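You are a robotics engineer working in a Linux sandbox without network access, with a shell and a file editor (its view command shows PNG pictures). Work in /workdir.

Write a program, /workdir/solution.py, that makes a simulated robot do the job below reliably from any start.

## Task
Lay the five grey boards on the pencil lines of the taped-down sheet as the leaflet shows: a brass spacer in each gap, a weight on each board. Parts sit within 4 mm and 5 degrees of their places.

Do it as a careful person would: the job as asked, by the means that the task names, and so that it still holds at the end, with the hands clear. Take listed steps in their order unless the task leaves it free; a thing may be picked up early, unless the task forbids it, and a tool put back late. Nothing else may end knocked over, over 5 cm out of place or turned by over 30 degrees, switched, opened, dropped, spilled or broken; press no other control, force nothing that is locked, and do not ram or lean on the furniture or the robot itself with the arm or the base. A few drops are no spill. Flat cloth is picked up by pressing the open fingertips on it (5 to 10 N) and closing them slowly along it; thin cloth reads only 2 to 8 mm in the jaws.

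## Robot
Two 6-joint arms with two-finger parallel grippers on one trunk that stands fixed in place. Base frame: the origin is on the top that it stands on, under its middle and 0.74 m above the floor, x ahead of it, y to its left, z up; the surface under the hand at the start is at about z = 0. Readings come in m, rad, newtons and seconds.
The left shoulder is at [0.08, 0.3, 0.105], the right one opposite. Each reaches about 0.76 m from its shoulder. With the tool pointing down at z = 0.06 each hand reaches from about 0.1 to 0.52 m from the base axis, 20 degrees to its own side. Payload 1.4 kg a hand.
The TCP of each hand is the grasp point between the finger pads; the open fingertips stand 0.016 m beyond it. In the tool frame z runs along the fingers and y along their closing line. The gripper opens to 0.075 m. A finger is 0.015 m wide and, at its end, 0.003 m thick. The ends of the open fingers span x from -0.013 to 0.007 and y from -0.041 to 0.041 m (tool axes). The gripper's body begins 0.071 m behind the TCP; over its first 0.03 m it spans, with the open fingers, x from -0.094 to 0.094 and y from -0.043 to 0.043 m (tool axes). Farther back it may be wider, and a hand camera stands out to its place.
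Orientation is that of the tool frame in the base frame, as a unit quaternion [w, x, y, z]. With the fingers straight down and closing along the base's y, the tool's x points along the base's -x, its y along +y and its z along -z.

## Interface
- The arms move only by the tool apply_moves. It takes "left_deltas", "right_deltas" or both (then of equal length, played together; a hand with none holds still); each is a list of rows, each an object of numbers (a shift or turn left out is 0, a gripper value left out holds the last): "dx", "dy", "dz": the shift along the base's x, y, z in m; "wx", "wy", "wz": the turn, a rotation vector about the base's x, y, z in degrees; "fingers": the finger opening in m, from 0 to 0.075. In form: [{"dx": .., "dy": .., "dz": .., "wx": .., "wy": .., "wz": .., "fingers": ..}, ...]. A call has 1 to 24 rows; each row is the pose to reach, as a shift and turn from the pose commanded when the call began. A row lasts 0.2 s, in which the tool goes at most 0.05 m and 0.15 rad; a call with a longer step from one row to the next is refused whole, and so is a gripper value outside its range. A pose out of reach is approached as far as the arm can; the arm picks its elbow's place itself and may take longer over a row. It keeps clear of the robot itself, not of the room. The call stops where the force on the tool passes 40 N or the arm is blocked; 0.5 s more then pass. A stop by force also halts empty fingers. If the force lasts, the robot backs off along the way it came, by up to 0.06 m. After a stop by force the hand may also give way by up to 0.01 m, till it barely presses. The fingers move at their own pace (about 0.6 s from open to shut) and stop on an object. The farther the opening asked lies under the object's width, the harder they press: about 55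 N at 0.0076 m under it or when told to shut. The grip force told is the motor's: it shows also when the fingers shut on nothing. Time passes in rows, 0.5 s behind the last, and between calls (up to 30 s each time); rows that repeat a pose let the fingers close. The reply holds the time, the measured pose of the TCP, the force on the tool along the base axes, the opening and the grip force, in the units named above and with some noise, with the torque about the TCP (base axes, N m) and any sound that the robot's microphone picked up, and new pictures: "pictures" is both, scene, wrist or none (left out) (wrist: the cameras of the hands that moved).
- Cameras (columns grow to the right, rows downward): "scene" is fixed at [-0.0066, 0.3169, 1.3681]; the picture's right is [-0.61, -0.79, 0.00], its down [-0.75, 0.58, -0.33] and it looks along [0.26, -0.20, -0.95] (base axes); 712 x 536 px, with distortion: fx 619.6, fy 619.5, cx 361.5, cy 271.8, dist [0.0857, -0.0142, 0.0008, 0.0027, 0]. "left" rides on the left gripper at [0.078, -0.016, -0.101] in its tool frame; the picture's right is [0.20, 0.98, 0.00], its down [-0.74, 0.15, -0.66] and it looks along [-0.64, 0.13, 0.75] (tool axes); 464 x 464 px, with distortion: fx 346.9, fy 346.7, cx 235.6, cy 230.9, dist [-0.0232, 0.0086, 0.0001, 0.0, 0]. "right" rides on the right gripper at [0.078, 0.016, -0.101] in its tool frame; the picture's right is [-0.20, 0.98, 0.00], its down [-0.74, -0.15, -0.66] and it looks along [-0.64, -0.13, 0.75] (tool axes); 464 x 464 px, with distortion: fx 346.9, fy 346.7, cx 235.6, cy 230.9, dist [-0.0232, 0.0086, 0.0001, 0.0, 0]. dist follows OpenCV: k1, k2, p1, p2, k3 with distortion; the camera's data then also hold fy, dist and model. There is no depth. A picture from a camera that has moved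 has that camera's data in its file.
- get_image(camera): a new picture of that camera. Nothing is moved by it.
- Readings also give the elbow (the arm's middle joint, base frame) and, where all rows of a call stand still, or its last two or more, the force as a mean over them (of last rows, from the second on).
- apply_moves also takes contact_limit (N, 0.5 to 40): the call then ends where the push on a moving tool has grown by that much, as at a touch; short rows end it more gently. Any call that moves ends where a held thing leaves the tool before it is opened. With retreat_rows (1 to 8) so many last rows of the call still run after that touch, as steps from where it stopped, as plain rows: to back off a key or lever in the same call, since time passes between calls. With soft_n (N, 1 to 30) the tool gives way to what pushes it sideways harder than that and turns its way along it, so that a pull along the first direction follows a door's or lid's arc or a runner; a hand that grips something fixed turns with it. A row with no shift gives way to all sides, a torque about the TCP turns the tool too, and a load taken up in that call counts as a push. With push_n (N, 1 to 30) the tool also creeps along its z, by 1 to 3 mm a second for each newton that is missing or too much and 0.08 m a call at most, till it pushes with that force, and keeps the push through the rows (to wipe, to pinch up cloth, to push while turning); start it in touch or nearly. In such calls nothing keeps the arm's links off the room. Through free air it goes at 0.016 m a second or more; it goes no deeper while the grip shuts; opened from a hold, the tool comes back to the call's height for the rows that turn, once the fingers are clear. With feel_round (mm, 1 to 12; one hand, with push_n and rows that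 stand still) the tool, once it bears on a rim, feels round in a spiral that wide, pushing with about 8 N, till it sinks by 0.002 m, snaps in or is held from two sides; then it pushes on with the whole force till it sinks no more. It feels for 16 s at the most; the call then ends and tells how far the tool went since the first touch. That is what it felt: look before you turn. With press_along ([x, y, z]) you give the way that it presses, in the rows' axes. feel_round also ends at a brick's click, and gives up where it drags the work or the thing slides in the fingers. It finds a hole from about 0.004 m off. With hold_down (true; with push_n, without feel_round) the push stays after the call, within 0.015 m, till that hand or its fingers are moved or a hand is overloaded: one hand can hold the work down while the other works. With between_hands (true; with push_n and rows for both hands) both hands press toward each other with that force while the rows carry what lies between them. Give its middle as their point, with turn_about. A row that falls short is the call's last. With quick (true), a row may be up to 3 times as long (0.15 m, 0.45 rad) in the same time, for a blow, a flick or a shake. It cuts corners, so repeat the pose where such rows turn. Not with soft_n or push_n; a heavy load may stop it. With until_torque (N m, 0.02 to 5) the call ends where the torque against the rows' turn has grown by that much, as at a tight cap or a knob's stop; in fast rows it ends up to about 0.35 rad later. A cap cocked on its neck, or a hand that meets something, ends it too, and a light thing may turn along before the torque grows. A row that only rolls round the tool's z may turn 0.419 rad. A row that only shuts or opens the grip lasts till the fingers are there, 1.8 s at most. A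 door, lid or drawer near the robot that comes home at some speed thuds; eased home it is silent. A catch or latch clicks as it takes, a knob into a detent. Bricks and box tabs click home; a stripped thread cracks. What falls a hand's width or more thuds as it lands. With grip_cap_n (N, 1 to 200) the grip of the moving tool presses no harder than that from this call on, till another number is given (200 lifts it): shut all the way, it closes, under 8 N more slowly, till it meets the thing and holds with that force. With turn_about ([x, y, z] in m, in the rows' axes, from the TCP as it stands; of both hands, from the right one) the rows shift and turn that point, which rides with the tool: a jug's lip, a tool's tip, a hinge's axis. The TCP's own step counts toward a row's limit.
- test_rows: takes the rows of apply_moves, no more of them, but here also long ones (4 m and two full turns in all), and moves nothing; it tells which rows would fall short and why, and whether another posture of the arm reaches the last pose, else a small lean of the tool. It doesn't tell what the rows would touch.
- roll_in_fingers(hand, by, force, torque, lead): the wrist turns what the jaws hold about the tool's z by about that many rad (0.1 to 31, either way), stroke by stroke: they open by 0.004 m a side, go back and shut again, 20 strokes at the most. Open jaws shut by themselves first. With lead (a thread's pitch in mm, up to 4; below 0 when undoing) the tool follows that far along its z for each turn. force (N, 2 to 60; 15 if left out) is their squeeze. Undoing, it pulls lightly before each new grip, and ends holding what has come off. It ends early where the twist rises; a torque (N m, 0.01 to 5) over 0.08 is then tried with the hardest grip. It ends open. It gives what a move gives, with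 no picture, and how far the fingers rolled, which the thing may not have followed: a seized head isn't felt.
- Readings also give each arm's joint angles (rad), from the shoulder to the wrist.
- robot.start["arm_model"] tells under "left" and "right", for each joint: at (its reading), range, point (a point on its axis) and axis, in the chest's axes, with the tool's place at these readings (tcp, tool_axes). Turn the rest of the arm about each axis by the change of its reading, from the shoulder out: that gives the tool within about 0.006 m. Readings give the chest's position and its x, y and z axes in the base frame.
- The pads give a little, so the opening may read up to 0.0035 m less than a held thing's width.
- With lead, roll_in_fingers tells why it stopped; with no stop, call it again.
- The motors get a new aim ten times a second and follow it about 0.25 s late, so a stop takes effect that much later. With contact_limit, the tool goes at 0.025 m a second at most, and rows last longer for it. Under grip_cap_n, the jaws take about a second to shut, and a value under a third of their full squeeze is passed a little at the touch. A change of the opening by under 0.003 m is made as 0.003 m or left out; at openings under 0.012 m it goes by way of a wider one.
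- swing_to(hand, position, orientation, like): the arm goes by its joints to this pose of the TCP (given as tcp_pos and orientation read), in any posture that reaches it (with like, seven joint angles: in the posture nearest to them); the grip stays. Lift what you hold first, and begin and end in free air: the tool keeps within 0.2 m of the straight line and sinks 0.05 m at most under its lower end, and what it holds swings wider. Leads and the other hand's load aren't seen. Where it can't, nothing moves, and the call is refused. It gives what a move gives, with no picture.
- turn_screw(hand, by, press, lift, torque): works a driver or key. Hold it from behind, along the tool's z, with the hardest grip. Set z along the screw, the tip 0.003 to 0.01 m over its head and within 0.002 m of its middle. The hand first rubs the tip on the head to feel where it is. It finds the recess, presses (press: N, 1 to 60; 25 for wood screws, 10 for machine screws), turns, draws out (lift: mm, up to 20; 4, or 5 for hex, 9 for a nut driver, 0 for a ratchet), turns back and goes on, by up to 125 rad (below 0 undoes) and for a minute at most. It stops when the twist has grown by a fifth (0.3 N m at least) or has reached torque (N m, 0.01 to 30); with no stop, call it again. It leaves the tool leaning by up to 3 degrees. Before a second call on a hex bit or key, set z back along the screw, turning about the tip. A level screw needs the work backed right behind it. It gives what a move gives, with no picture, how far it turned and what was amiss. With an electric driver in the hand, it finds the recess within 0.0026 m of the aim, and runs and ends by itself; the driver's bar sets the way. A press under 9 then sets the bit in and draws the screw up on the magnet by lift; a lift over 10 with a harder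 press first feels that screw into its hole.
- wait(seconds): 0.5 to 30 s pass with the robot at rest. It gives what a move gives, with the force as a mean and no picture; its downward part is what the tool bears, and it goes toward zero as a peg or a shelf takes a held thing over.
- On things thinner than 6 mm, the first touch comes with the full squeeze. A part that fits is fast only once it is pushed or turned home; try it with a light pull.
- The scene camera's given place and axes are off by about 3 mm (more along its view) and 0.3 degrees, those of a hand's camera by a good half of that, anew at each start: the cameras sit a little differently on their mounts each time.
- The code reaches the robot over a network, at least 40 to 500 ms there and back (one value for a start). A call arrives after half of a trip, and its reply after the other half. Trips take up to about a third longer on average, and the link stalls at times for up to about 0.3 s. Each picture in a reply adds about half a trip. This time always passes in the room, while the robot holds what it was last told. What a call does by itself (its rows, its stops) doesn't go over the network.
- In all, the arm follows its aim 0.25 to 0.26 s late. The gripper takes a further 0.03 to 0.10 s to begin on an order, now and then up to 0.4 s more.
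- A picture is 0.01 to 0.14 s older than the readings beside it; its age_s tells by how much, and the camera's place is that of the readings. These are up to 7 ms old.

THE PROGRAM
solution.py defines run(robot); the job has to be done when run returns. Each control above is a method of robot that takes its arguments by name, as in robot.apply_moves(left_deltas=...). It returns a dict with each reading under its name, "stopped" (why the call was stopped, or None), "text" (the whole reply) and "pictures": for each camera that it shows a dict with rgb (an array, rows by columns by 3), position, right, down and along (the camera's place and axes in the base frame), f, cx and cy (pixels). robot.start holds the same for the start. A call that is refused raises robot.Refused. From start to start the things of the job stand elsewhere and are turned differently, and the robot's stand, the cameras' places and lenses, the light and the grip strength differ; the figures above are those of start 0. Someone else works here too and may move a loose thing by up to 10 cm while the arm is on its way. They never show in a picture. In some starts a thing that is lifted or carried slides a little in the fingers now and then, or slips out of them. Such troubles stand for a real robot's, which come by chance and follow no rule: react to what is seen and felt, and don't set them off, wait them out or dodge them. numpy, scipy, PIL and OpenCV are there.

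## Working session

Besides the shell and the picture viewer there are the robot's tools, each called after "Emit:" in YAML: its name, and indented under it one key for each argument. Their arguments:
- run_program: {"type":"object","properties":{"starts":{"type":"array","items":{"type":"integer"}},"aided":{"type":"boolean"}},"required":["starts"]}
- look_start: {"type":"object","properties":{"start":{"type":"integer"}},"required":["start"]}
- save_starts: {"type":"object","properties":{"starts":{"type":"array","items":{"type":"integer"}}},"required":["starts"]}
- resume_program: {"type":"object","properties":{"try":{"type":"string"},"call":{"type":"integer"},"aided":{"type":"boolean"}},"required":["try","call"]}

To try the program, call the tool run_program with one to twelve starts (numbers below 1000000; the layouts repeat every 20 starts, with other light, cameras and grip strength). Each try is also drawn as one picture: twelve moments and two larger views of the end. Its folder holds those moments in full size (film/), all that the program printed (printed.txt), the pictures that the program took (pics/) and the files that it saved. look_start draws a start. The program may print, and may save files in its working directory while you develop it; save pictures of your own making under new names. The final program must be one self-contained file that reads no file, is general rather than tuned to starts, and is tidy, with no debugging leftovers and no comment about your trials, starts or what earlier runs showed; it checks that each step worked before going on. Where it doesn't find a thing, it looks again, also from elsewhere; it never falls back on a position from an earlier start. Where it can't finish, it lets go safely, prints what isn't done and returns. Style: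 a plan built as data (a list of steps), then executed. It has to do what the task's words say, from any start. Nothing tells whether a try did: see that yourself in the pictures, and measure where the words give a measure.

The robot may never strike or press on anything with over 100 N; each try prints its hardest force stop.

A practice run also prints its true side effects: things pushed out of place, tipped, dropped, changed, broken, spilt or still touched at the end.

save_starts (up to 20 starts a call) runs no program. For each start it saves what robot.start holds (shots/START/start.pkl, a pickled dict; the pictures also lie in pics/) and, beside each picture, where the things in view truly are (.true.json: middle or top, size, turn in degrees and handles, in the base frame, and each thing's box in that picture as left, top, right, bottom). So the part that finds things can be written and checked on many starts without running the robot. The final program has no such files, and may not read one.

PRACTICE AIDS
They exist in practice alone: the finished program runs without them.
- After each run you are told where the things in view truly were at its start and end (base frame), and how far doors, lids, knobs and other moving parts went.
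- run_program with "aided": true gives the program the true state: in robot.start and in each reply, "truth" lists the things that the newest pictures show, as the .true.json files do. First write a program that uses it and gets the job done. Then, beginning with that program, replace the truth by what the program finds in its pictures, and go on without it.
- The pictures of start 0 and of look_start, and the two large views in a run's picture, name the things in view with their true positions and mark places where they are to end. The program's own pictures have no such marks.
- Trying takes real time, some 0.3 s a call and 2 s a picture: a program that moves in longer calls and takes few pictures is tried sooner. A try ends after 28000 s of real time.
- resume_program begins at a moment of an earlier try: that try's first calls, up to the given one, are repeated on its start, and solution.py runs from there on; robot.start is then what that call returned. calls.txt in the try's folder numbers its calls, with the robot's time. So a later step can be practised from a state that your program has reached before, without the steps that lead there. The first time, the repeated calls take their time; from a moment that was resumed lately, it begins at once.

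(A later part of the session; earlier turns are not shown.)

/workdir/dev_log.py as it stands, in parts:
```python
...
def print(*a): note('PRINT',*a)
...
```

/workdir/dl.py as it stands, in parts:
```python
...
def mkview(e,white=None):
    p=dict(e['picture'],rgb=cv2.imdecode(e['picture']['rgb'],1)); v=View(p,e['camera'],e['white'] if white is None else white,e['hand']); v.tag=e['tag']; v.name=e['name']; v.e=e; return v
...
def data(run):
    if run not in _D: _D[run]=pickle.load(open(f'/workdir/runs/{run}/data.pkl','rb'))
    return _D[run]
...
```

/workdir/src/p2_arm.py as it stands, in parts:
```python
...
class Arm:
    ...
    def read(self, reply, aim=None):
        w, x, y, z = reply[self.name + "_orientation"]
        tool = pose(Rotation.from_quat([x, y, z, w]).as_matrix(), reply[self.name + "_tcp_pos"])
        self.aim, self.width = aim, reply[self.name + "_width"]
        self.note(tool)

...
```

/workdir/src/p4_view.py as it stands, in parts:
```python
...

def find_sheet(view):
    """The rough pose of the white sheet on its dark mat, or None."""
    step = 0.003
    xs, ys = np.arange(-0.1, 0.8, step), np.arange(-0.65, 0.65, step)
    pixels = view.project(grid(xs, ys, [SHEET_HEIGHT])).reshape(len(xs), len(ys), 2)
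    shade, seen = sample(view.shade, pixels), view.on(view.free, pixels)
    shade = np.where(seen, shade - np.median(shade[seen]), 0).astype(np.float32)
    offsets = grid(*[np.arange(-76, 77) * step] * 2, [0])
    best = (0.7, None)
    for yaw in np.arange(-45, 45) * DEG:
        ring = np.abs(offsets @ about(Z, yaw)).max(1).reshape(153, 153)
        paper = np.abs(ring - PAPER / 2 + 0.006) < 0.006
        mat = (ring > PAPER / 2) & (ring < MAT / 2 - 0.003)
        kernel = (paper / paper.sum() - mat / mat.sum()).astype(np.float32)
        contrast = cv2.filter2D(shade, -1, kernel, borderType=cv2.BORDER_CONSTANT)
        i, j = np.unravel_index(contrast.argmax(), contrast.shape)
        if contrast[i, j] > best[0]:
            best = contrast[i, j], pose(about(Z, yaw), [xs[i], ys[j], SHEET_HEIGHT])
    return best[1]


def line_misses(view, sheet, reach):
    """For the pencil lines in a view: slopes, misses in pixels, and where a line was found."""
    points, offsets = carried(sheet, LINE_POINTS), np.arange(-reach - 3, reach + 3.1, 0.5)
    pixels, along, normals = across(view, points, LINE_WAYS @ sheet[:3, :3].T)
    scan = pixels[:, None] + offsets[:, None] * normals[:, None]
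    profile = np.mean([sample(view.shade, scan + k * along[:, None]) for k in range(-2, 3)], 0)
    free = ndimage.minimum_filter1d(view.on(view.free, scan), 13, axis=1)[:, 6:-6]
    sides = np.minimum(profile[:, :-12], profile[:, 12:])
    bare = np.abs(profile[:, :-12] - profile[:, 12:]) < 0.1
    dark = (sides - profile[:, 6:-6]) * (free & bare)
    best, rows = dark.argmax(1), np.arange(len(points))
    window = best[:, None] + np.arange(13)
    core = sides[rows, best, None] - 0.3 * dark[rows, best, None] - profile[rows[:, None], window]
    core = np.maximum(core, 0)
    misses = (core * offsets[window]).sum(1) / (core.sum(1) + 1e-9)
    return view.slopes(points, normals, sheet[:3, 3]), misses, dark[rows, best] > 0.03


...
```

Emit:
run_program:
  starts: [102,104,105,106,107,108,109,111,113,116,117,118]
  aided: true

```text
start 102: the program ran to its end; ended at 45 s after 15 calls; force stops 0; side effects: none; picture: runs/018_start102/film.png
truly, at the start (base frame, m): grey floor board middle [0.515, -0.2, 0.061], turned 0.0 degrees; long wall board middle [0.472, 0.49, 0.021], turned -88.0 degrees; long wall board middle [0.472, 0.4, 0.021], turned -92.0 degrees; short wall board middle [0.322, 0.49, 0.021], turned -91.0 degrees; short wall board middle [0.327, 0.396, 0.021], turned -92.0 degrees; brass spacer middle [0.442, -0.244, 0.012], turned 53.0 degrees; brass spacer middle [0.11, -0.135, 0.012], turned 141.0 degrees; brass spacer middle [0.297, -0.018, 0.014], turned -100.0 degrees; brass spacer middle [0.212, -0.037, 0.012], turned -44.0 degrees; large iron weight middle [0.492, -0.059, 0.022], turned -100.0 degrees; small iron weight middle [0.408, -0.137, 0.022], turned -115.0 degrees; small iron weight middle [0.598,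 -0.109, 0.022], turned 178.0 degrees; small iron weight middle [0.623, -0.248, 0.022], turned -71.0 degrees; small iron weight middle [0.128, -0.009, 0.022], turned 86.0 degrees; six-sided bottom board middle [0.33, -0.375, 0.059], turned -180.0 degrees; pressing pad middle [0.465, -0.375, 0.015], turned -90.0 degrees
truly, at the end (base frame, m): grey floor board middle [0.515, -0.2, 0.061], turned 0.0 degrees; long wall board middle [0.472, 0.49, 0.021], turned -88.0 degrees; long wall board middle [0.472, 0.4, 0.021], turned -92.0 degrees; short wall board middle [0.322, 0.49, 0.021], turned -91.0 degrees; short wall board middle [0.327, 0.396, 0.021], turned -92.0 degrees; brass spacer middle [0.442, -0.244, 0.012], turned 53.0 degrees; brass spacer middle [0.11, -0.135, 0.012], turned 141.0 degrees; brass spacer middle [0.297, -0.018, 0.014], turned -100.0 degrees; brass spacer middle [0.212, -0.037, 0.012], turned -44.0 degrees; large iron weight middle [0.492, -0.059, 0.022], turned -100.0 degrees; small iron weight middle [0.408, -0.137, 0.022], turned -115.0 degrees; small iron weight middle [0.598, -0.109, 0.022], turned 178.0 degrees; small iron weight middle [0.623, -0.248, 0.022], turned -71.0 degrees; small iron weight middle [0.128, -0.009, 0.022], turned 86.0 degrees; small wall board middle [0.31, -0.515, 0.029], turned -90.0 degrees; six-sided bottom board middle [0.33, -0.375, 0.059], turned -180.0 degrees

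start 104: the program ran to its end; ended at 197 s after 88 calls; force stops 0; side effects: none; picture: runs/018_start104/film.png
truly, at the start (base frame, m): grey floor board middle [0.465, -0.35, 0.061], turned 0.0 degrees; long wall board middle [0.419, 0.344, 0.021], turned -92.0 degrees; long wall board middle [0.422, 0.25, 0.021], turned -92.0 degrees; short wall board middle [0.279, 0.346, 0.021], turned -87.0 degrees; short wall board middle [0.279, 0.243, 0.021], turned -88.0 degrees; brass spacer middle [0.425, -0.226, 0.012], turned 3.0 degrees; brass spacer middle [0.522, -0.235, 0.012], turned 149.0 degrees; brass spacer middle [0.399, -0.409, 0.012], turned -1.0 degrees; large iron weight middle [0.367, -0.282, 0.022], turned 84.0 degrees; small iron weight middle [0.154, -0.211, 0.022], turned 126.0 degrees; small iron weight middle [0.621, -0.322, 0.022], turned -77.0 degrees; small iron weight middle [0.623, -0.231, 0.022], turned 63.0 degrees; small iron weight middle [0.158, -0.375, 0.022], turned 100.0 degrees; pressing pad middle [0.415, -0.525, 0.015], turned -90.0 degrees; six-sided bottom board middle [0.28, -0.525, 0.059], turned -180.0 degrees; leaflet middle [0.594, 0.04, 0.133], turned -90.0 degrees
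truly, at the end (base frame, m): grey floor board middle [0.465, -0.35, 0.061], turned 0.0 degrees; long wall board middle [0.419, 0.344, 0.021], turned -92.0 degrees; long wall board middle [0.422, 0.25, 0.021], turned -92.0 degrees; short wall board middle [0.279, 0.346, 0.021], turned -87.0 degrees; short wall board middle [0.279, 0.243, 0.021], turned -88.0 degrees; brass spacer middle [0.425, -0.226, 0.012], turned 3.0 degrees; brass spacer middle [0.522, -0.235, 0.012], turned 149.0 degrees; brass spacer middle [0.539, -0.342, 0.012], turned 83.0 degrees; brass spacer middle [0.399, -0.409, 0.012], turned -1.0 degrees; large iron weight middle [0.367, -0.282, 0.022], turned 84.0 degrees; small iron weight middle [0.154, -0.211, 0.022], turned 126.0 degrees; small iron weight middle [0.621, -0.322, 0.022], turned -77.0 degrees; small iron weight middle [0.623, -0.231, 0.022], turned 63.0 degrees; small iron weight middle [0.158, -0.375, 0.022], turned 100.0 degrees; six-sided bottom board middle [0.28, -0.525, 0.059], turned -180.0 degrees; small wall board middle [0.26, -0.665, 0.029], turned -90.0 degrees

start 105: the program ran to its end; ended at 264 s after 111 calls; force stops 0; side effects: none; picture: runs/018_start105/film.png
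truly, at the start (base frame, m): grey floor board middle [0.515, -0.1, 0.061], turned 0.0 degrees; long wall board middle [0.469, 0.592, 0.021], turned -86.0 degrees; long wall board middle [0.472, 0.498, 0.021], turned -89.0 degrees; short wall board middle [0.324, 0.586, 0.021], turned -89.0 degrees; short wall board middle [0.332, 0.495, 0.021], turned -92.0 degrees; brass spacer middle [0.661, 0.024, 0.012], turned -96.0 degrees; brass spacer middle [0.155, -0.17, 0.012], turned -157.0 degrees; brass spacer middle [0.64, -0.135, 0.012], turned -9.0 degrees; brass spacer middle [0.411, 0.017, 0.012], turned 88.0 degrees; large iron weight middle [0.501, 0.053, 0.022], turned -92.0 degrees; small iron weight middle [0.397, -0.131, 0.022], turned 11.0 degrees; small iron weight middle [0.403, -0.056, 0.022], turned 72.0 degrees; small iron weight middle [0.114, 0.004, 0.022], turned 17.0 degrees; small iron weight middle [0.45, -0.189, 0.022], turned -170.0 degrees; six-sided bottom board middle [0.33, -0.275, 0.059], turned -180.0 degrees; pressing pad middle [0.465, -0.275, 0.015], turned -90.0 degrees
truly, at the end (base frame, m): grey floor board middle [0.515, -0.1, 0.061], turned 0.0 degrees; long wall board middle [0.469, 0.592, 0.021], turned -86.0 degrees; long wall board middle [0.472, 0.498, 0.021], turned -89.0 degrees; short wall board middle [0.324, 0.586, 0.021], turned -89.0 degrees; short wall board middle [0.332, 0.495, 0.021], turned -92.0 degrees; brass spacer middle [0.661, 0.024, 0.012], turned -96.0 degrees; brass spacer middle [0.155, -0.17, 0.012], turned -157.0 degrees; brass spacer middle [0.64, -0.135, 0.012], turned -9.0 degrees; brass spacer middle [0.411, 0.017, 0.012], turned 88.0 degrees; large iron weight middle [0.501, 0.053,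 0.022], turned -92.0 degrees; small iron weight middle [0.397, -0.131, 0.022], turned 11.0 degrees; small iron weight middle [0.403, -0.056, 0.022], turned 72.0 degrees; small iron weight middle [0.114, 0.004, 0.022], turned 17.0 degrees; small iron weight middle [0.45, -0.189, 0.022], turned -170.0 degrees; pressing pad middle [0.465, -0.275, 0.015], turned -90.0 degrees; six-sided bottom board middle [0.33, -0.275, 0.059], turned -180.0 degrees
crash

start 106: the program ran to its end; ended at 269 s after 99 calls; force stops 0; side effects: none; picture: runs/018_start106/film.png
truly, at the start (base frame, m): grey floor board middle [0.365, -0.2, 0.061], turned 0.0 degrees; long wall board middle [0.322, 0.49, 0.021], turned -88.0 degrees; long wall board middle [0.322, 0.4, 0.021], turned -92.0 degrees; short wall board middle [0.172, 0.49, 0.021], turned -91.0 degrees; short wall board middle [0.167, 0.406, 0.021], turned -83.0 degrees; brass spacer middle [0.258, -0.115, 0.012], turned 83.0 degrees; brass spacer middle [0.302, -0.195, 0.012], turned 178.0 degrees; brass spacer middle [0.417, -0.3, 0.012], turned 19.0 degrees; large iron weight middle [0.522, -0.161, 0.022], turned 145.0 degrees; small iron weight middle [0.485, -0.067, 0.022], turned -138.0 degrees; small iron weight middle [0.303, -0.271, 0.022], turned 32.0 degrees; small iron weight middle [0.276, -0.032, 0.022], turned 95.0 degrees; small iron weight middle [0.396, -0.101, 0.022], turned -77.0 degrees; leaflet middle [0.501, 0.193, 0.133], turned -90.0 degrees; pressing pad middle [0.315, -0.375, 0.015], turned -90.0 degrees; six-sided bottom board middle [0.18, -0.375, 0.059], turned -180.0 degrees
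truly, at the end (base frame, m): grey floor board middle [0.365, -0.2, 0.061], turned 0.0 degrees; long wall board middle [0.322, 0.49, 0.021], turned -88.0 degrees; long wall board middle [0.322, 0.4, 0.021], turned -92.0 degrees; short wall board middle [0.172, 0.49, 0.021], turned -91.0 degrees; short wall board middle [0.167, 0.406, 0.021], turned -83.0 degrees; brass spacer middle [0.417, -0.3, 0.012], turned 19.0 degrees; large iron weight middle [0.522, -0.161, 0.022], turned 145.0 degrees; small iron weight middle [0.485, -0.067, 0.022], turned -138.0 degrees; small iron weight middle [0.276, -0.032, 0.022], turned 95.0 degrees; small iron weight middle [0.396, -0.101, 0.022], turned -77.0 degrees; six-sided bottom board middle [0.18, -0.375, 0.059], turned -180.0 degrees; pressing pad middle [0.315, -0.375, 0.015], turned -90.0 degrees; leaflet middle [0.501, 0.193, 0.133], turned -90.0 degrees
crash

start 107: the program ran to its end; ended at 250 s after 104 calls; force stops 0; side effects: none; picture: runs/018_start107/film.png
truly, at the start (base frame, m): grey floor board middle [0.465, -0.15, 0.061], turned 0.0 degrees; long wall board middle [0.429, 0.533, 0.021], turned -86.0 degrees; long wall board middle [0.419, 0.451, 0.021], turned -96.0 degrees; short wall board middle [0.279, 0.535, 0.021], turned -84.0 degrees; short wall board middle [0.272, 0.45, 0.021], turned -87.0 degrees; brass spacer middle [0.171, 0.037, 0.012], turned -100.0 degrees; brass spacer middle [0.152, -0.081, 0.012], turned 55.0 degrees; brass spacer middle [0.317, -0.087, 0.012], turned -180.0 degrees; brass spacer middle [0.549, -0.101, 0.012], turned -123.0 degrees; large iron weight middle [0.438, -0.038, 0.022], turned -102.0 degrees; small iron weight middle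 [0.372, -0.147, 0.022], turned -1.0 degrees; small iron weight middle [0.357, -0.086, 0.022], turned -133.0 degrees; small iron weight middle [0.35, 0.018, 0.022], turned 8.0 degrees; small iron weight middle [0.29, -0.219, 0.022], turned 168.0 degrees; pressing pad middle [0.415, -0.325, 0.015], turned -90.0 degrees; six-sided bottom board middle [0.28, -0.325, 0.059], turned -180.0 degrees
truly, at the end (base frame, m): grey floor board middle [0.465, -0.15, 0.061], turned 0.0 degrees; long wall board middle [0.429, 0.533, 0.021], turned -86.0 degrees; long wall board middle [0.419, 0.451, 0.021], turned -96.0 degrees; short wall board middle [0.279, 0.535, 0.021], turned -84.0 degrees; short wall board middle [0.272, 0.45, 0.021], turned -87.0 degrees; brass spacer middle [0.171, 0.037, 0.012], turned -100.0 degrees; brass spacer middle [0.152, -0.081, 0.012], turned 55.0 degrees; brass spacer middle [0.317, -0.087, 0.012], turned -180.0 degrees; brass spacer middle [0.549, -0.101, 0.012], turned -123.0 degrees; large iron weight middle [0.438, -0.038, 0.022], turned -102.0 degrees; small iron weight middle [0.372, -0.147, 0.022], turned -1.0 degrees; small iron weight middle [0.357, -0.086, 0.022], turned -133.0 degrees; small iron weight middle [0.35, 0.018, 0.022], turned 8.0 degrees; small iron weight middle [0.29, -0.219, 0.022], turned 168.0 degrees; pressing pad middle [0.415, -0.325, 0.015], turned -90.0 degrees; six-sided bottom board middle [0.28, -0.325, 0.059], turned -180.0 degrees
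crash

start 108: the program ran to its end; ended at 263 s after 104 calls; force stops 0; side effects: none; picture: runs/018_start108/film.png
truly, at the start (base frame, m): grey floor board middle [0.515, -0.3, 0.061], turned 0.0 degrees; long wall board middle [0.469, 0.385, 0.021], turned -91.0 degrees; long wall board middle [0.464, 0.305, 0.021], turned -84.0 degrees; short wall board middle [0.324, 0.382, 0.021], turned -91.0 degrees; short wall board middle [0.322, 0.3, 0.021], turned -87.0 degrees; brass spacer middle [0.453, -0.248, 0.012], turned 1.0 degrees; brass spacer middle [0.385, -0.15, 0.009], turned 180.0 degrees; brass spacer middle [0.09, -0.112, 0.012], turned 112.0 degrees; brass spacer middle [0.236, -0.398, 0.012], turned -111.0 degrees; large iron weight middle [0.61, -0.344, 0.022], turned 112.0 degrees; small iron weight middle [0.467, -0.38, 0.022], turned -154.0 degrees; small iron weight middle [0.115, -0.174, 0.022], turned -150.0 degrees; small iron weight middle [0.444, -0.139, 0.022], turned 179.0 degrees; small iron weight middle [0.398, -0.262, 0.022], turned -9.0 degrees; six-sided bottom board middle [0.33, -0.475, 0.059], turned -180.0 degrees; small wall board middle [0.31, -0.615, 0.029], turned -90.0 degrees
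truly, at the end (base frame, m): grey floor board middle [0.515, -0.3, 0.061], turned 0.0 degrees; long wall board middle [0.469, 0.385, 0.021], turned -91.0 degrees; long wall board middle [0.464, 0.305, 0.021], turned -84.0 degrees; short wall board middle [0.324, 0.382, 0.021], turned -91.0 degrees; short wall board middle [0.322, 0.3, 0.021], turned -87.0 degrees; brass spacer middle [0.453, -0.248, 0.012], turned 1.0 degrees; brass spacer middle [0.385, -0.15, 0.009], turned 180.0 degrees; brass spacer middle [0.09, -0.112, 0.012], turned 112.0 degrees; brass spacer middle [0.236, -0.398, 0.012], turned -111.0 degrees; large iron weight middle [0.61, -0.344, 0.022], turned 112.0 degrees; small iron weight middle [0.467, -0.38, 0.022], turned -154.0 degrees; small iron weight middle [0.115, -0.174, 0.022], turned -150.0 degrees; small iron weight middle [0.444, -0.139, 0.022], turned 179.0 degrees; small iron weight middle [0.398, -0.262, 0.022], turned -9.0 degrees; six-sided bottom board middle [0.33, -0.475, 0.059], turned -180.0 degrees
crash

start 109: the program ran to its end; ended at 230 s after 100 calls; force stops 0; side effects: none; picture: runs/018_start109/film.png
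truly, at the start (base frame, m): grey floor board middle [0.515, -0.3, 0.061], turned 0.0 degrees; long wall board middle [0.471, 0.385, 0.021], turned -90.0 degrees; long wall board middle [0.465, 0.306, 0.021], turned -85.0 degrees; short wall board middle [0.318, 0.394, 0.021], turned -83.0 degrees; short wall board middle [0.327, 0.309, 0.021], turned -90.0 degrees; brass spacer middle [0.583, -0.193, 0.012], turned -108.0 degrees; brass spacer middle [0.661, -0.183, 0.012], turned 162.0 degrees; brass spacer middle [0.206, -0.272, 0.012], turned 49.0 degrees; brass spacer middle [0.349, -0.358, 0.017], turned -162.0 degrees; large iron weight middle [0.403, -0.184, 0.022], turned 11.0 degrees; small iron weight middle [0.375, -0.121, 0.022], turned 153.0 degrees; small iron weight middle [0.148, -0.132, 0.022], turned 82.0 degrees; small iron weight middle [0.453, -0.257, 0.022], turned -52.0 degrees; pressing pad middle [0.465, -0.475, 0.015], turned -90.0 degrees; leaflet middle [0.644, 0.09, 0.133], turned -90.0 degrees
truly, at the end (base frame, m): grey floor board middle [0.515, -0.3, 0.061], turned 0.0 degrees; long wall board middle [0.471, 0.385, 0.021], turned -90.0 degrees; long wall board middle [0.465, 0.306, 0.021], turned -85.0 degrees; short wall board middle [0.318, 0.394, 0.021], turned -83.0 degrees; short wall board middle [0.327, 0.309, 0.021], turned -90.0 degrees; brass spacer middle [0.583, -0.193, 0.012], turned -108.0 degrees; brass spacer middle [0.661, -0.183, 0.012], turned 162.0 degrees; brass spacer middle [0.349, -0.358, 0.017], turned -162.0 degrees; large iron weight middle [0.403, -0.184, 0.022], turned 11.0 degrees; small iron weight middle [0.375, -0.121, 0.022], turned 153.0 degrees; small iron weight middle [0.148, -0.132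, 0.022], turned 82.0 degrees; small iron weight middle [0.453, -0.257, 0.022], turned -52.0 degrees; small iron weight middle [0.13, -0.348, 0.022], turned 21.0 degrees; leaflet middle [0.644, 0.09, 0.133], turned -90.0 degrees
crash

start 111: the program ran to its end; ended at 259 s after 113 calls; force stops 0; side effects: none; picture: runs/018_start111/film.png
truly, at the start (base frame, m): grey floor board middle [0.515, -0.1, 0.061], turned 0.0 degrees; long wall board middle [0.476, 0.593, 0.021], turned -91.0 degrees; long wall board middle [0.472, 0.5, 0.021], turned -92.0 degrees; short wall board middle [0.318, 0.585, 0.021], turned -83.0 degrees; short wall board middle [0.312, 0.491, 0.021], turned -90.0 degrees; brass spacer middle [0.337, -0.015, 0.021], turned 35.0 degrees; brass spacer middle [0.179, -0.152, 0.012], turned -105.0 degrees; brass spacer middle [0.439, -0.114, 0.012], turned -178.0 degrees; brass spacer middle [0.401, -0.183, 0.012], turned -90.0 degrees; large iron weight middle [0.426, -0.01, 0.022], turned 66.0 degrees; small iron weight middle [0.234, -0.05, 0.022], turned -173.0 degrees; small iron weight middle [0.433, 0.071, 0.022], turned -10.0 degrees; small iron weight middle [0.649, -0.028, 0.022], turned 133.0 degrees; small iron weight middle [0.537, 0.014, 0.022], turned -41.0 degrees; six-sided bottom board middle [0.33, -0.275, 0.059], turned -180.0 degrees; pressing pad middle [0.465, -0.275, 0.015], turned -90.0 degrees
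truly, at the end (base frame, m): grey floor board middle [0.515, -0.1, 0.061], turned 0.0 degrees; long wall board middle [0.476, 0.593, 0.021], turned -91.0 degrees; long wall board middle [0.472, 0.5, 0.021], turned -92.0 degrees; short wall board middle [0.318, 0.585, 0.021], turned -83.0 degrees; short wall board middle [0.312, 0.491, 0.021], turned -90.0 degrees; brass spacer middle [0.337, -0.015, 0.021], turned 35.0 degrees; brass spacer middle [0.179, -0.152, 0.012], turned -105.0 degrees; brass spacer middle [0.439, -0.114, 0.012], turned -178.0 degrees; brass spacer middle [0.401, -0.183, 0.012], turned -90.0 degrees; large iron weight middle [0.482, 0.033, 0.022], turned 65.0 degrees; small iron weight middle [0.234, -0.05, 0.022], turned -173.0 degrees; small iron weight middle [0.433, 0.071, 0.022], turned -10.0 degrees; small iron weight middle [0.649, -0.028, 0.022], turned 133.0 degrees; small iron weight middle [0.537, 0.014, 0.022], turned -41.0 degrees; small wall board middle [0.31, -0.415, 0.029], turned -90.0 degrees; small wall board middle [0.346, -0.415, 0.029], turned -90.0 degrees
crash

start 113: the program ran to its end; ended at 286 s after 119 calls; force stops 0; side effects: none; picture: runs/018_start113/film.png
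truly, at the start (base frame, m): grey floor board middle [0.515, -0.1, 0.061], turned 0.0 degrees; long wall board middle [0.478, 0.583, 0.021], turned -93.0 degrees; long wall board middle [0.467, 0.503, 0.021], turned -88.0 degrees; short wall board middle [0.33, 0.584, 0.021], turned -94.0 degrees; short wall board middle [0.321, 0.499, 0.021], turned -87.0 degrees; brass spacer middle [0.693, -0.102, 0.012], turned -66.0 degrees; brass spacer middle [0.106, -0.099, 0.012], turned -34.0 degrees; brass spacer middle [0.422, -0.098, 0.012], turned -61.0 degrees; brass spacer middle [0.317, -0.127, 0.021], turned -26.0 degrees; large iron weight middle [0.492, 0.04, 0.022], turned 157.0 degrees; small iron weight middle [0.395, 0.056, 0.022], turned 139.0 degrees; small iron weight middle [0.16, 0.153, 0.022], turned -180.0 degrees; small iron weight middle [0.643, -0.027, 0.022], turned 41.0 degrees; small iron weight middle [0.388, -0.173, 0.022], turned -172.0 degrees; six-sided bottom board middle [0.33, -0.275, 0.059], turned -180.0 degrees; pressing pad middle [0.465, -0.275, 0.015], turned -90.0 degrees
truly, at the end (base frame, m): grey floor board middle [0.515, -0.1, 0.061], turned 0.0 degrees; long wall board middle [0.478, 0.583, 0.021], turned -93.0 degrees; long wall board middle [0.467, 0.503, 0.021], turned -88.0 degrees; short wall board middle [0.33, 0.584, 0.021], turned -94.0 degrees; short wall board middle [0.321, 0.499, 0.021], turned -87.0 degrees; brass spacer middle [0.693, -0.102, 0.012], turned -66.0 degrees; brass spacer middle [0.106, -0.099, 0.012], turned -34.0 degrees; brass spacer middle [0.422, -0.098, 0.012], turned -61.0 degrees; brass spacer middle [0.317, -0.127, 0.021], turned -26.0 degrees; large iron weight middle [0.492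, 0.04, 0.022], turned 157.0 degrees; small iron weight middle [0.395, 0.056, 0.022], turned 139.0 degrees; small iron weight middle [0.16, 0.153, 0.022], turned -180.0 degrees; small iron weight middle [0.643, -0.027, 0.022], turned 41.0 degrees; small iron weight middle [0.388, -0.173, 0.022], turned -172.0 degrees; pressing pad middle [0.465, -0.275, 0.015], turned -90.0 degrees; small wall board middle [0.49, -0.415, 0.029], turned -90.0 degrees
crash

start 116: the program ran to its end; ended at 263 s after 106 calls; force stops 0; side effects: none; picture: runs/018_start116/film.png
truly, at the start (base frame, m): grey floor board middle [0.418, -0.25, 0.061], turned 0.0 degrees; long wall board middle [0.366, 0.438, 0.021], turned -86.0 degrees; long wall board middle [0.369, 0.352, 0.021], turned -87.0 degrees; short wall board middle [0.218, 0.448, 0.021], turned -93.0 degrees; short wall board middle [0.215, 0.353, 0.021], turned -85.0 degrees; brass spacer middle [0.183, -0.096, 0.021], turned 101.0 degrees; brass spacer middle [0.213, -0.219, 0.021], turned -173.0 degrees; brass spacer middle [0.238, -0.314, 0.012], turned 97.0 degrees; brass spacer middle [0.019, -0.148, 0.012], turned 149.0 degrees; large iron weight middle [0.302, -0.125, 0.022], turned 180.0 degrees; small iron weight middle [0.335, -0.195, 0.022], turned -92.0 degrees; small iron weight middle [0.538, -0.162, 0.022], turned -123.0 degrees; small iron weight middle [0.375, -0.133, 0.022], turned 14.0 degrees; small iron weight middle [0.333, -0.283, 0.022], turned -13.0 degrees; pressing pad middle [0.365, -0.425, 0.015], turned -90.0 degrees; six-sided bottom board middle [0.23, -0.425, 0.059], turned -180.0 degrees
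truly, at the end (base frame, m): grey floor board middle [0.418, -0.25, 0.061], turned 0.0 degrees; long wall board middle [0.366, 0.438, 0.021], turned -86.0 degrees; long wall board middle [0.369, 0.352, 0.021], turned -87.0 degrees; short wall board middle [0.218, 0.448, 0.021], turned -93.0 degrees; short wall board middle [0.215, 0.353, 0.021], turned -85.0 degrees; brass spacer middle [0.183, -0.096, 0.021], turned 101.0 degrees; brass spacer middle [0.213, -0.219, 0.021], turned -173.0 degrees; brass spacer middle [0.238, -0.314, 0.012], turned 97.0 degrees; brass spacer middle [0.019, -0.148, 0.012], turned 149.0 degrees; large iron weight middle [0.302, -0.125, 0.022], turned 180.0 degrees; small iron weight middle [0.335, -0.195, 0.022], turned -92.0 degrees; small iron weight middle [0.538, -0.162, 0.022], turned -123.0 degrees; small iron weight middle [0.375, -0.133, 0.022], turned 14.0 degrees; small iron weight middle [0.333, -0.283, 0.022], turned -13.0 degrees; pressing pad middle [0.365, -0.425, 0.015], turned -90.0 degrees; six-sided bottom board middle [0.23, -0.425, 0.059], turned -180.0 degrees
crash

start 117: the program ran to its end; ended at 206 s after 89 calls; force stops 0; side effects: none; picture: runs/018_start117/film.png
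truly, at the start (base frame, m): grey floor board middle [0.415, -0.15, 0.061], turned 0.0 degrees; long wall board middle [0.372, 0.54, 0.021], turned -88.0 degrees; long wall board middle [0.372, 0.45, 0.021], turned -92.0 degrees; short wall board middle [0.222, 0.54, 0.021], turned -91.0 degrees; short wall board middle [0.22, 0.457, 0.021], turned -87.0 degrees; brass spacer middle [0.493, -0.032, 0.012], turned -153.0 degrees; brass spacer middle [0.338, -0.023, 0.012], turned -113.0 degrees; brass spacer middle [0.086, -0.108, 0.012], turned 99.0 degrees; brass spacer middle [0.348, -0.157, 0.012], turned 91.0 degrees; large iron weight middle [0.497, -0.23, 0.022], turned -23.0 degrees; small iron weight middle [0.574, -0.056, 0.022], turned -178.0 degrees; small iron weight middle [0.265, -0.249, 0.022], turned 105.0 degrees; small iron weight middle [0.297, -0.088, 0.022], turned 91.0 degrees; small iron weight middle [0.04, 0.12, 0.022], turned -23.0 degrees; pressing pad middle [0.365, -0.325, 0.015], turned -90.0 degrees; leaflet middle [0.544, 0.24, 0.133], turned -90.0 degrees
truly, at the end (base frame, m): grey floor board middle [0.415, -0.15, 0.061], turned 0.0 degrees; long wall board middle [0.372, 0.54, 0.021], turned -88.0 degrees; long wall board middle [0.372, 0.45, 0.021], turned -92.0 degrees; short wall board middle [0.222, 0.54, 0.021], turned -91.0 degrees; short wall board middle [0.22, 0.457, 0.021], turned -87.0 degrees; brass spacer middle [0.493, -0.032, 0.012], turned -153.0 degrees; brass spacer middle [0.086, -0.108, 0.012], turned 99.0 degrees; large iron weight middle [0.497, -0.23, 0.022], turned -23.0 degrees; small iron weight middle [0.574, -0.056, 0.022], turned -178.0 degrees; small iron weight middle [0.265, -0.249, 0.022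], turned 105.0 degrees; small iron weight middle [0.297, -0.088, 0.022], turned 91.0 degrees; small iron weight middle [0.04, 0.12, 0.022], turned -23.0 degrees; six-sided bottom board middle [0.23, -0.325, 0.059], turned -180.0 degrees; small wall board middle [0.21, -0.465, 0.029], turned -90.0 degrees; small wall board middle [0.246, -0.465, 0.029], turned -90.0 degrees; small wall board middle [0.282, -0.465, 0.029], turned -90.0 degrees
crash

start 118: the program ran to its end; ended at 304 s after 117 calls; force stops 0; side effects: none; picture: runs/018_start118/film.png
truly, at the start (base frame, m): grey floor board middle [0.465, -0.3, 0.061], turned 0.0 degrees; long wall board middle [0.419, 0.391, 0.021], turned -96.0 degrees; long wall board middle [0.422, 0.3, 0.021], turned -92.0 degrees; short wall board middle [0.275, 0.389, 0.021], turned -99.0 degrees; short wall board middle [0.278, 0.298, 0.021], turned -81.0 degrees; brass spacer middle [0.148, -0.227, 0.012], turned -147.0 degrees; brass spacer middle [0.193, -0.196, 0.009], turned -2.0 degrees; brass spacer middle [0.31, -0.286, 0.02], turned 95.0 degrees; brass spacer middle [0.489, -0.187, 0.012], turned -85.0 degrees; large iron weight middle [0.353, -0.347, 0.022], turned 107.0 degrees; small iron weight middle [0.38, -0.208, 0.022], turned 128.0 degrees; small iron weight middle [0.418, -0.35, 0.022], turned 174.0 degrees; small iron weight middle [0.617, -0.342, 0.022], turned -172.0 degrees; small iron weight middle [0.624, -0.212, 0.022], turned 162.0 degrees; pressing pad middle [0.415, -0.475, 0.015], turned -90.0 degrees; six-sided bottom board middle [0.28, -0.475, 0.059], turned -180.0 degrees
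truly, at the end (base frame, m): grey floor board middle [0.465, -0.3, 0.061], turned 0.0 degrees; long wall board middle [0.419, 0.391, 0.021], turned -96.0 degrees; long wall board middle [0.422, 0.3, 0.021], turned -92.0 degrees; short wall board middle [0.275, 0.389, 0.021], turned -99.0 degrees; short wall board middle [0.278, 0.298, 0.021], turned -81.0 degrees; brass spacer middle [0.148, -0.227, 0.012], turned -147.0 degrees; brass spacer middle [0.193, -0.196, 0.009], turned -2.0 degrees; brass spacer middle [0.31, -0.286, 0.02], turned 95.0 degrees; brass spacer middle [0.489, -0.187, 0.012], turned -85.0 degrees; large iron weight middle [0.353, -0.347, 0.022], turned 107.0 degrees; small iron weight middle [0.38, -0.208, 0.022], turned 128.0 degrees; small iron weight middle [0.418, -0.35, 0.022], turned 174.0 degrees; small iron weight middle [0.617, -0.342, 0.022], turned -172.0 degrees; small iron weight middle [0.624, -0.212, 0.022], turned 162.0 degrees; pressing pad middle [0.415, -0.475, 0.015], turned -90.0 degrees; six-sided bottom board middle [0.28, -0.475, 0.059], turned -180.0 degrees
crash
```

```bash
cd /workdir && for n in 102 104 105 106 111; do echo "== $n"; grep -v "^  File\|^    " runs/018_start$n/events.txt | tail -7 | cut -c1-330; done; tail -14 runs/018_start107/events.txt | cut -c1-200
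```

```text
== 102
   10     31 TEXT None right joints allow a turn about the tool's z of: [2.269, -2.269] 0.075 0.075
   12     35 TEXT None right joints allow a turn about the tool's z of: [2.269, -2.269] 0.075 0.075
   13     40 TEXT None right joints allow a turn about the tool's z of: [2.269, -2.269] 0.075 0.075
   15     44 TEXT None right joints allow a turn about the tool's z of: [2.269, -2.269] 0.075 0.075
   15     44 PRINT Giving up: the sheet was not found.
   15     44 PRINT Not done: lay floor board (middle), lay large weight (middle), lay long wall (right), lay long wall (left), lay short wall (far), lay short wall (near), review boards, lay spacer (far), lay spacer (left), lay spacer (right), lay spacer (near), review spacers, lay small weight (far), lay small weight (left), la
   15     44 END 5 views
== 104
   82    184 TEXT None right joints allow a turn about the tool's z of: [2.618, -1.745] 0.0751 0.0751
   84    188 TEXT None right joints allow a turn about the tool's z of: [3.665, -0.698] 0.0751 0.0751
   86    192 TEXT None right joints allow a turn about the tool's z of: [3.142, -1.047] 0.0751 0.0751
   87    192 PRINT Giving up: the right arm has no clear way.
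   88    197 TEXT None right joints allow a turn about the tool's z of: [2.269, -2.269] 0.0751 0.0751
   88    197 PRINT Not done: lay floor board (middle), lay large weight (middle), lay long wall (right), lay long wall (left), lay short wall (far), lay short wall (near), review boards, lay spacer (far), lay spacer (left), lay spacer (right), lay spacer (near), review spacers, lay small weight (far), lay small weight (left), la
   88    197 END 40 views
== 105
  106    254 TEXT None right joints allow a turn about the tool's z of: [2.967, -1.396] 0.075 0.075
  108    259 TEXT None right joints allow a turn about the tool's z of: [1.396, -2.618] 0.075 0.075
  110    264 TEXT None right joints allow a turn about the tool's z of: [1.745, -2.269] 0.075 0.075
  111    264 CRASH Traceback (most recent call last):
TypeError: slice indices must be integers or None or have an __index__ method

  111    264 END 49 views
== 106
   94    258 TEXT None right joints allow a turn about the tool's z of: [1.745, -2.618] 0.075 0.075
   96    263 TEXT None right joints allow a turn about the tool's z of: [0.873, -2.618] 0.075 0.075
   98    268 TEXT None right joints allow a turn about the tool's z of: [3.316, -0.873] 0.075 0.075
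   99    268 CRASH Traceback (most recent call last):
TypeError: slice indices must be integers or None or have an __index__ method

   99    268 END 44 views
== 111
  109    249 TEXT None right joints allow a turn about the tool's z of: [1.396, -2.793] 0.0751 0.0751
  111    256 TEXT None right joints allow a turn about the tool's z of: [1.396, -2.967] 0.0751 0.0751
  112    258 TEXT None right joints allow a turn about the tool's z of: [1.571, -2.793] 0.0751 0.0751
  113    258 CRASH Traceback (most recent call last):
TypeError: slice indices must be integers or None or have an __index__ method

  113    258 END 51 views
    take_stock(room, views, spots[needs > 0])
    ~~~~~~~~~~^^^^^^^^^^^^^^^^^^^^^^^^^^^^^^^
  File "solution.py", line 1135, in take_stock
    detect(room, family, views, spots)
    ~~~~~~^^^^^^^^^^^^^^^^^^^^^^^^^^^^
  File "solution.py", line 1102, in detect
    borne, thing = identify(room, family, spot, near)
                   ~~~~~~~~^^^^^^^^^^^^^^^^^^^^^^^^^^
  File "solution.py", line 1059, in identify
    for rank, rest in enumerate(kind.rests[kind.stuff == "card" and base[2] > 0:]):
                                ~~~~~~~~~~^^^^^^^^^^^^^^^^^^^^^^^^^^^^^^^^^^^^^^^
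TypeError: slice indices must be integers or None or have an __index__ method

  104    249 END 45 views
```

```bash
cd /workdir && ls runs/018_start102/pics | head; cat > t41.py <<'EOF'
from dl import *
import inspect
src=open('src/p4_view.py').read(); f=src[src.index('def find_sheet'):src.index('def line_misses')].replace('(0.7, None)','(-9, None)').replace('return best[1]','return best'); exec(f)
for run in sys.argv[1:]:
    d=data(run); out=[]
    for e in d['views'][:1 if d['sheet'] is not None else 5]:
        v=mkview(e); c,p=find_sheet(v); out.append('%s %.2f %s mean %.0f'%(e['name'],c,p[:2,3].round(3),v.picture['rgb'].mean()))
    print(run,out)
EOF
python t41.py 018_start102 018_start104 018_start105 018_start106 018_start107 018_start108 018_start109 018_start111 018_start113 018_start116 018_start117 018_start118; python - <<'EOF'
from dl import *
d=data('018_start102'); ims=[mkview(e).picture['rgb'] for e in d['views']]
a=np.hstack([ims[0],np.vstack([np.hstack([cv2.resize(i,(268,268)) for i in ims[k:k+2]]) for k in (1,3)])]); cv2.imwrite('v/a.png',a[...,::-1])
EOF
```

```text
000_left.json
000_left.png
000_right.json
000_right.png
000_scene.json
000_scene.png
004_scene.json
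004_scene.png
006_left.json
006_left.png
018_start102 ['scene 0.43 [0.38 0.16] mean 106', 'left 0.51 [0.41 0.15] mean 108', 'left 0.46 [0.42 0.12] mean 118', 'right 0.13 [0.39 0.16] mean 105', 'right 0.67 [0.38 0.16] mean 104']
018_start104 ['scene 1.20 [0.32 0.01] mean 133']
018_start105 ['scene 1.12 [0.38 0.26] mean 124']
018_start106 ['scene 0.82 [0.23 0.16] mean 143']
018_start107 ['scene 1.14 [0.33 0.21] mean 111']
018_start108 ['scene 1.12 [0.37 0.06] mean 118']
018_start109 ['scene 1.11 [0.38 0.06] mean 150']
018_start111 ['scene 1.14 [0.38 0.26] mean 128']
018_start113 ['scene 1.08 [0.38 0.26] mean 134']
018_start116 ['scene 0.98 [0.28 0.11] mean 132']
018_start117 ['scene 1.16 [0.28 0.21] mean 130']
018_start118 ['scene 1.21 [0.33 0.06] mean 110']
```

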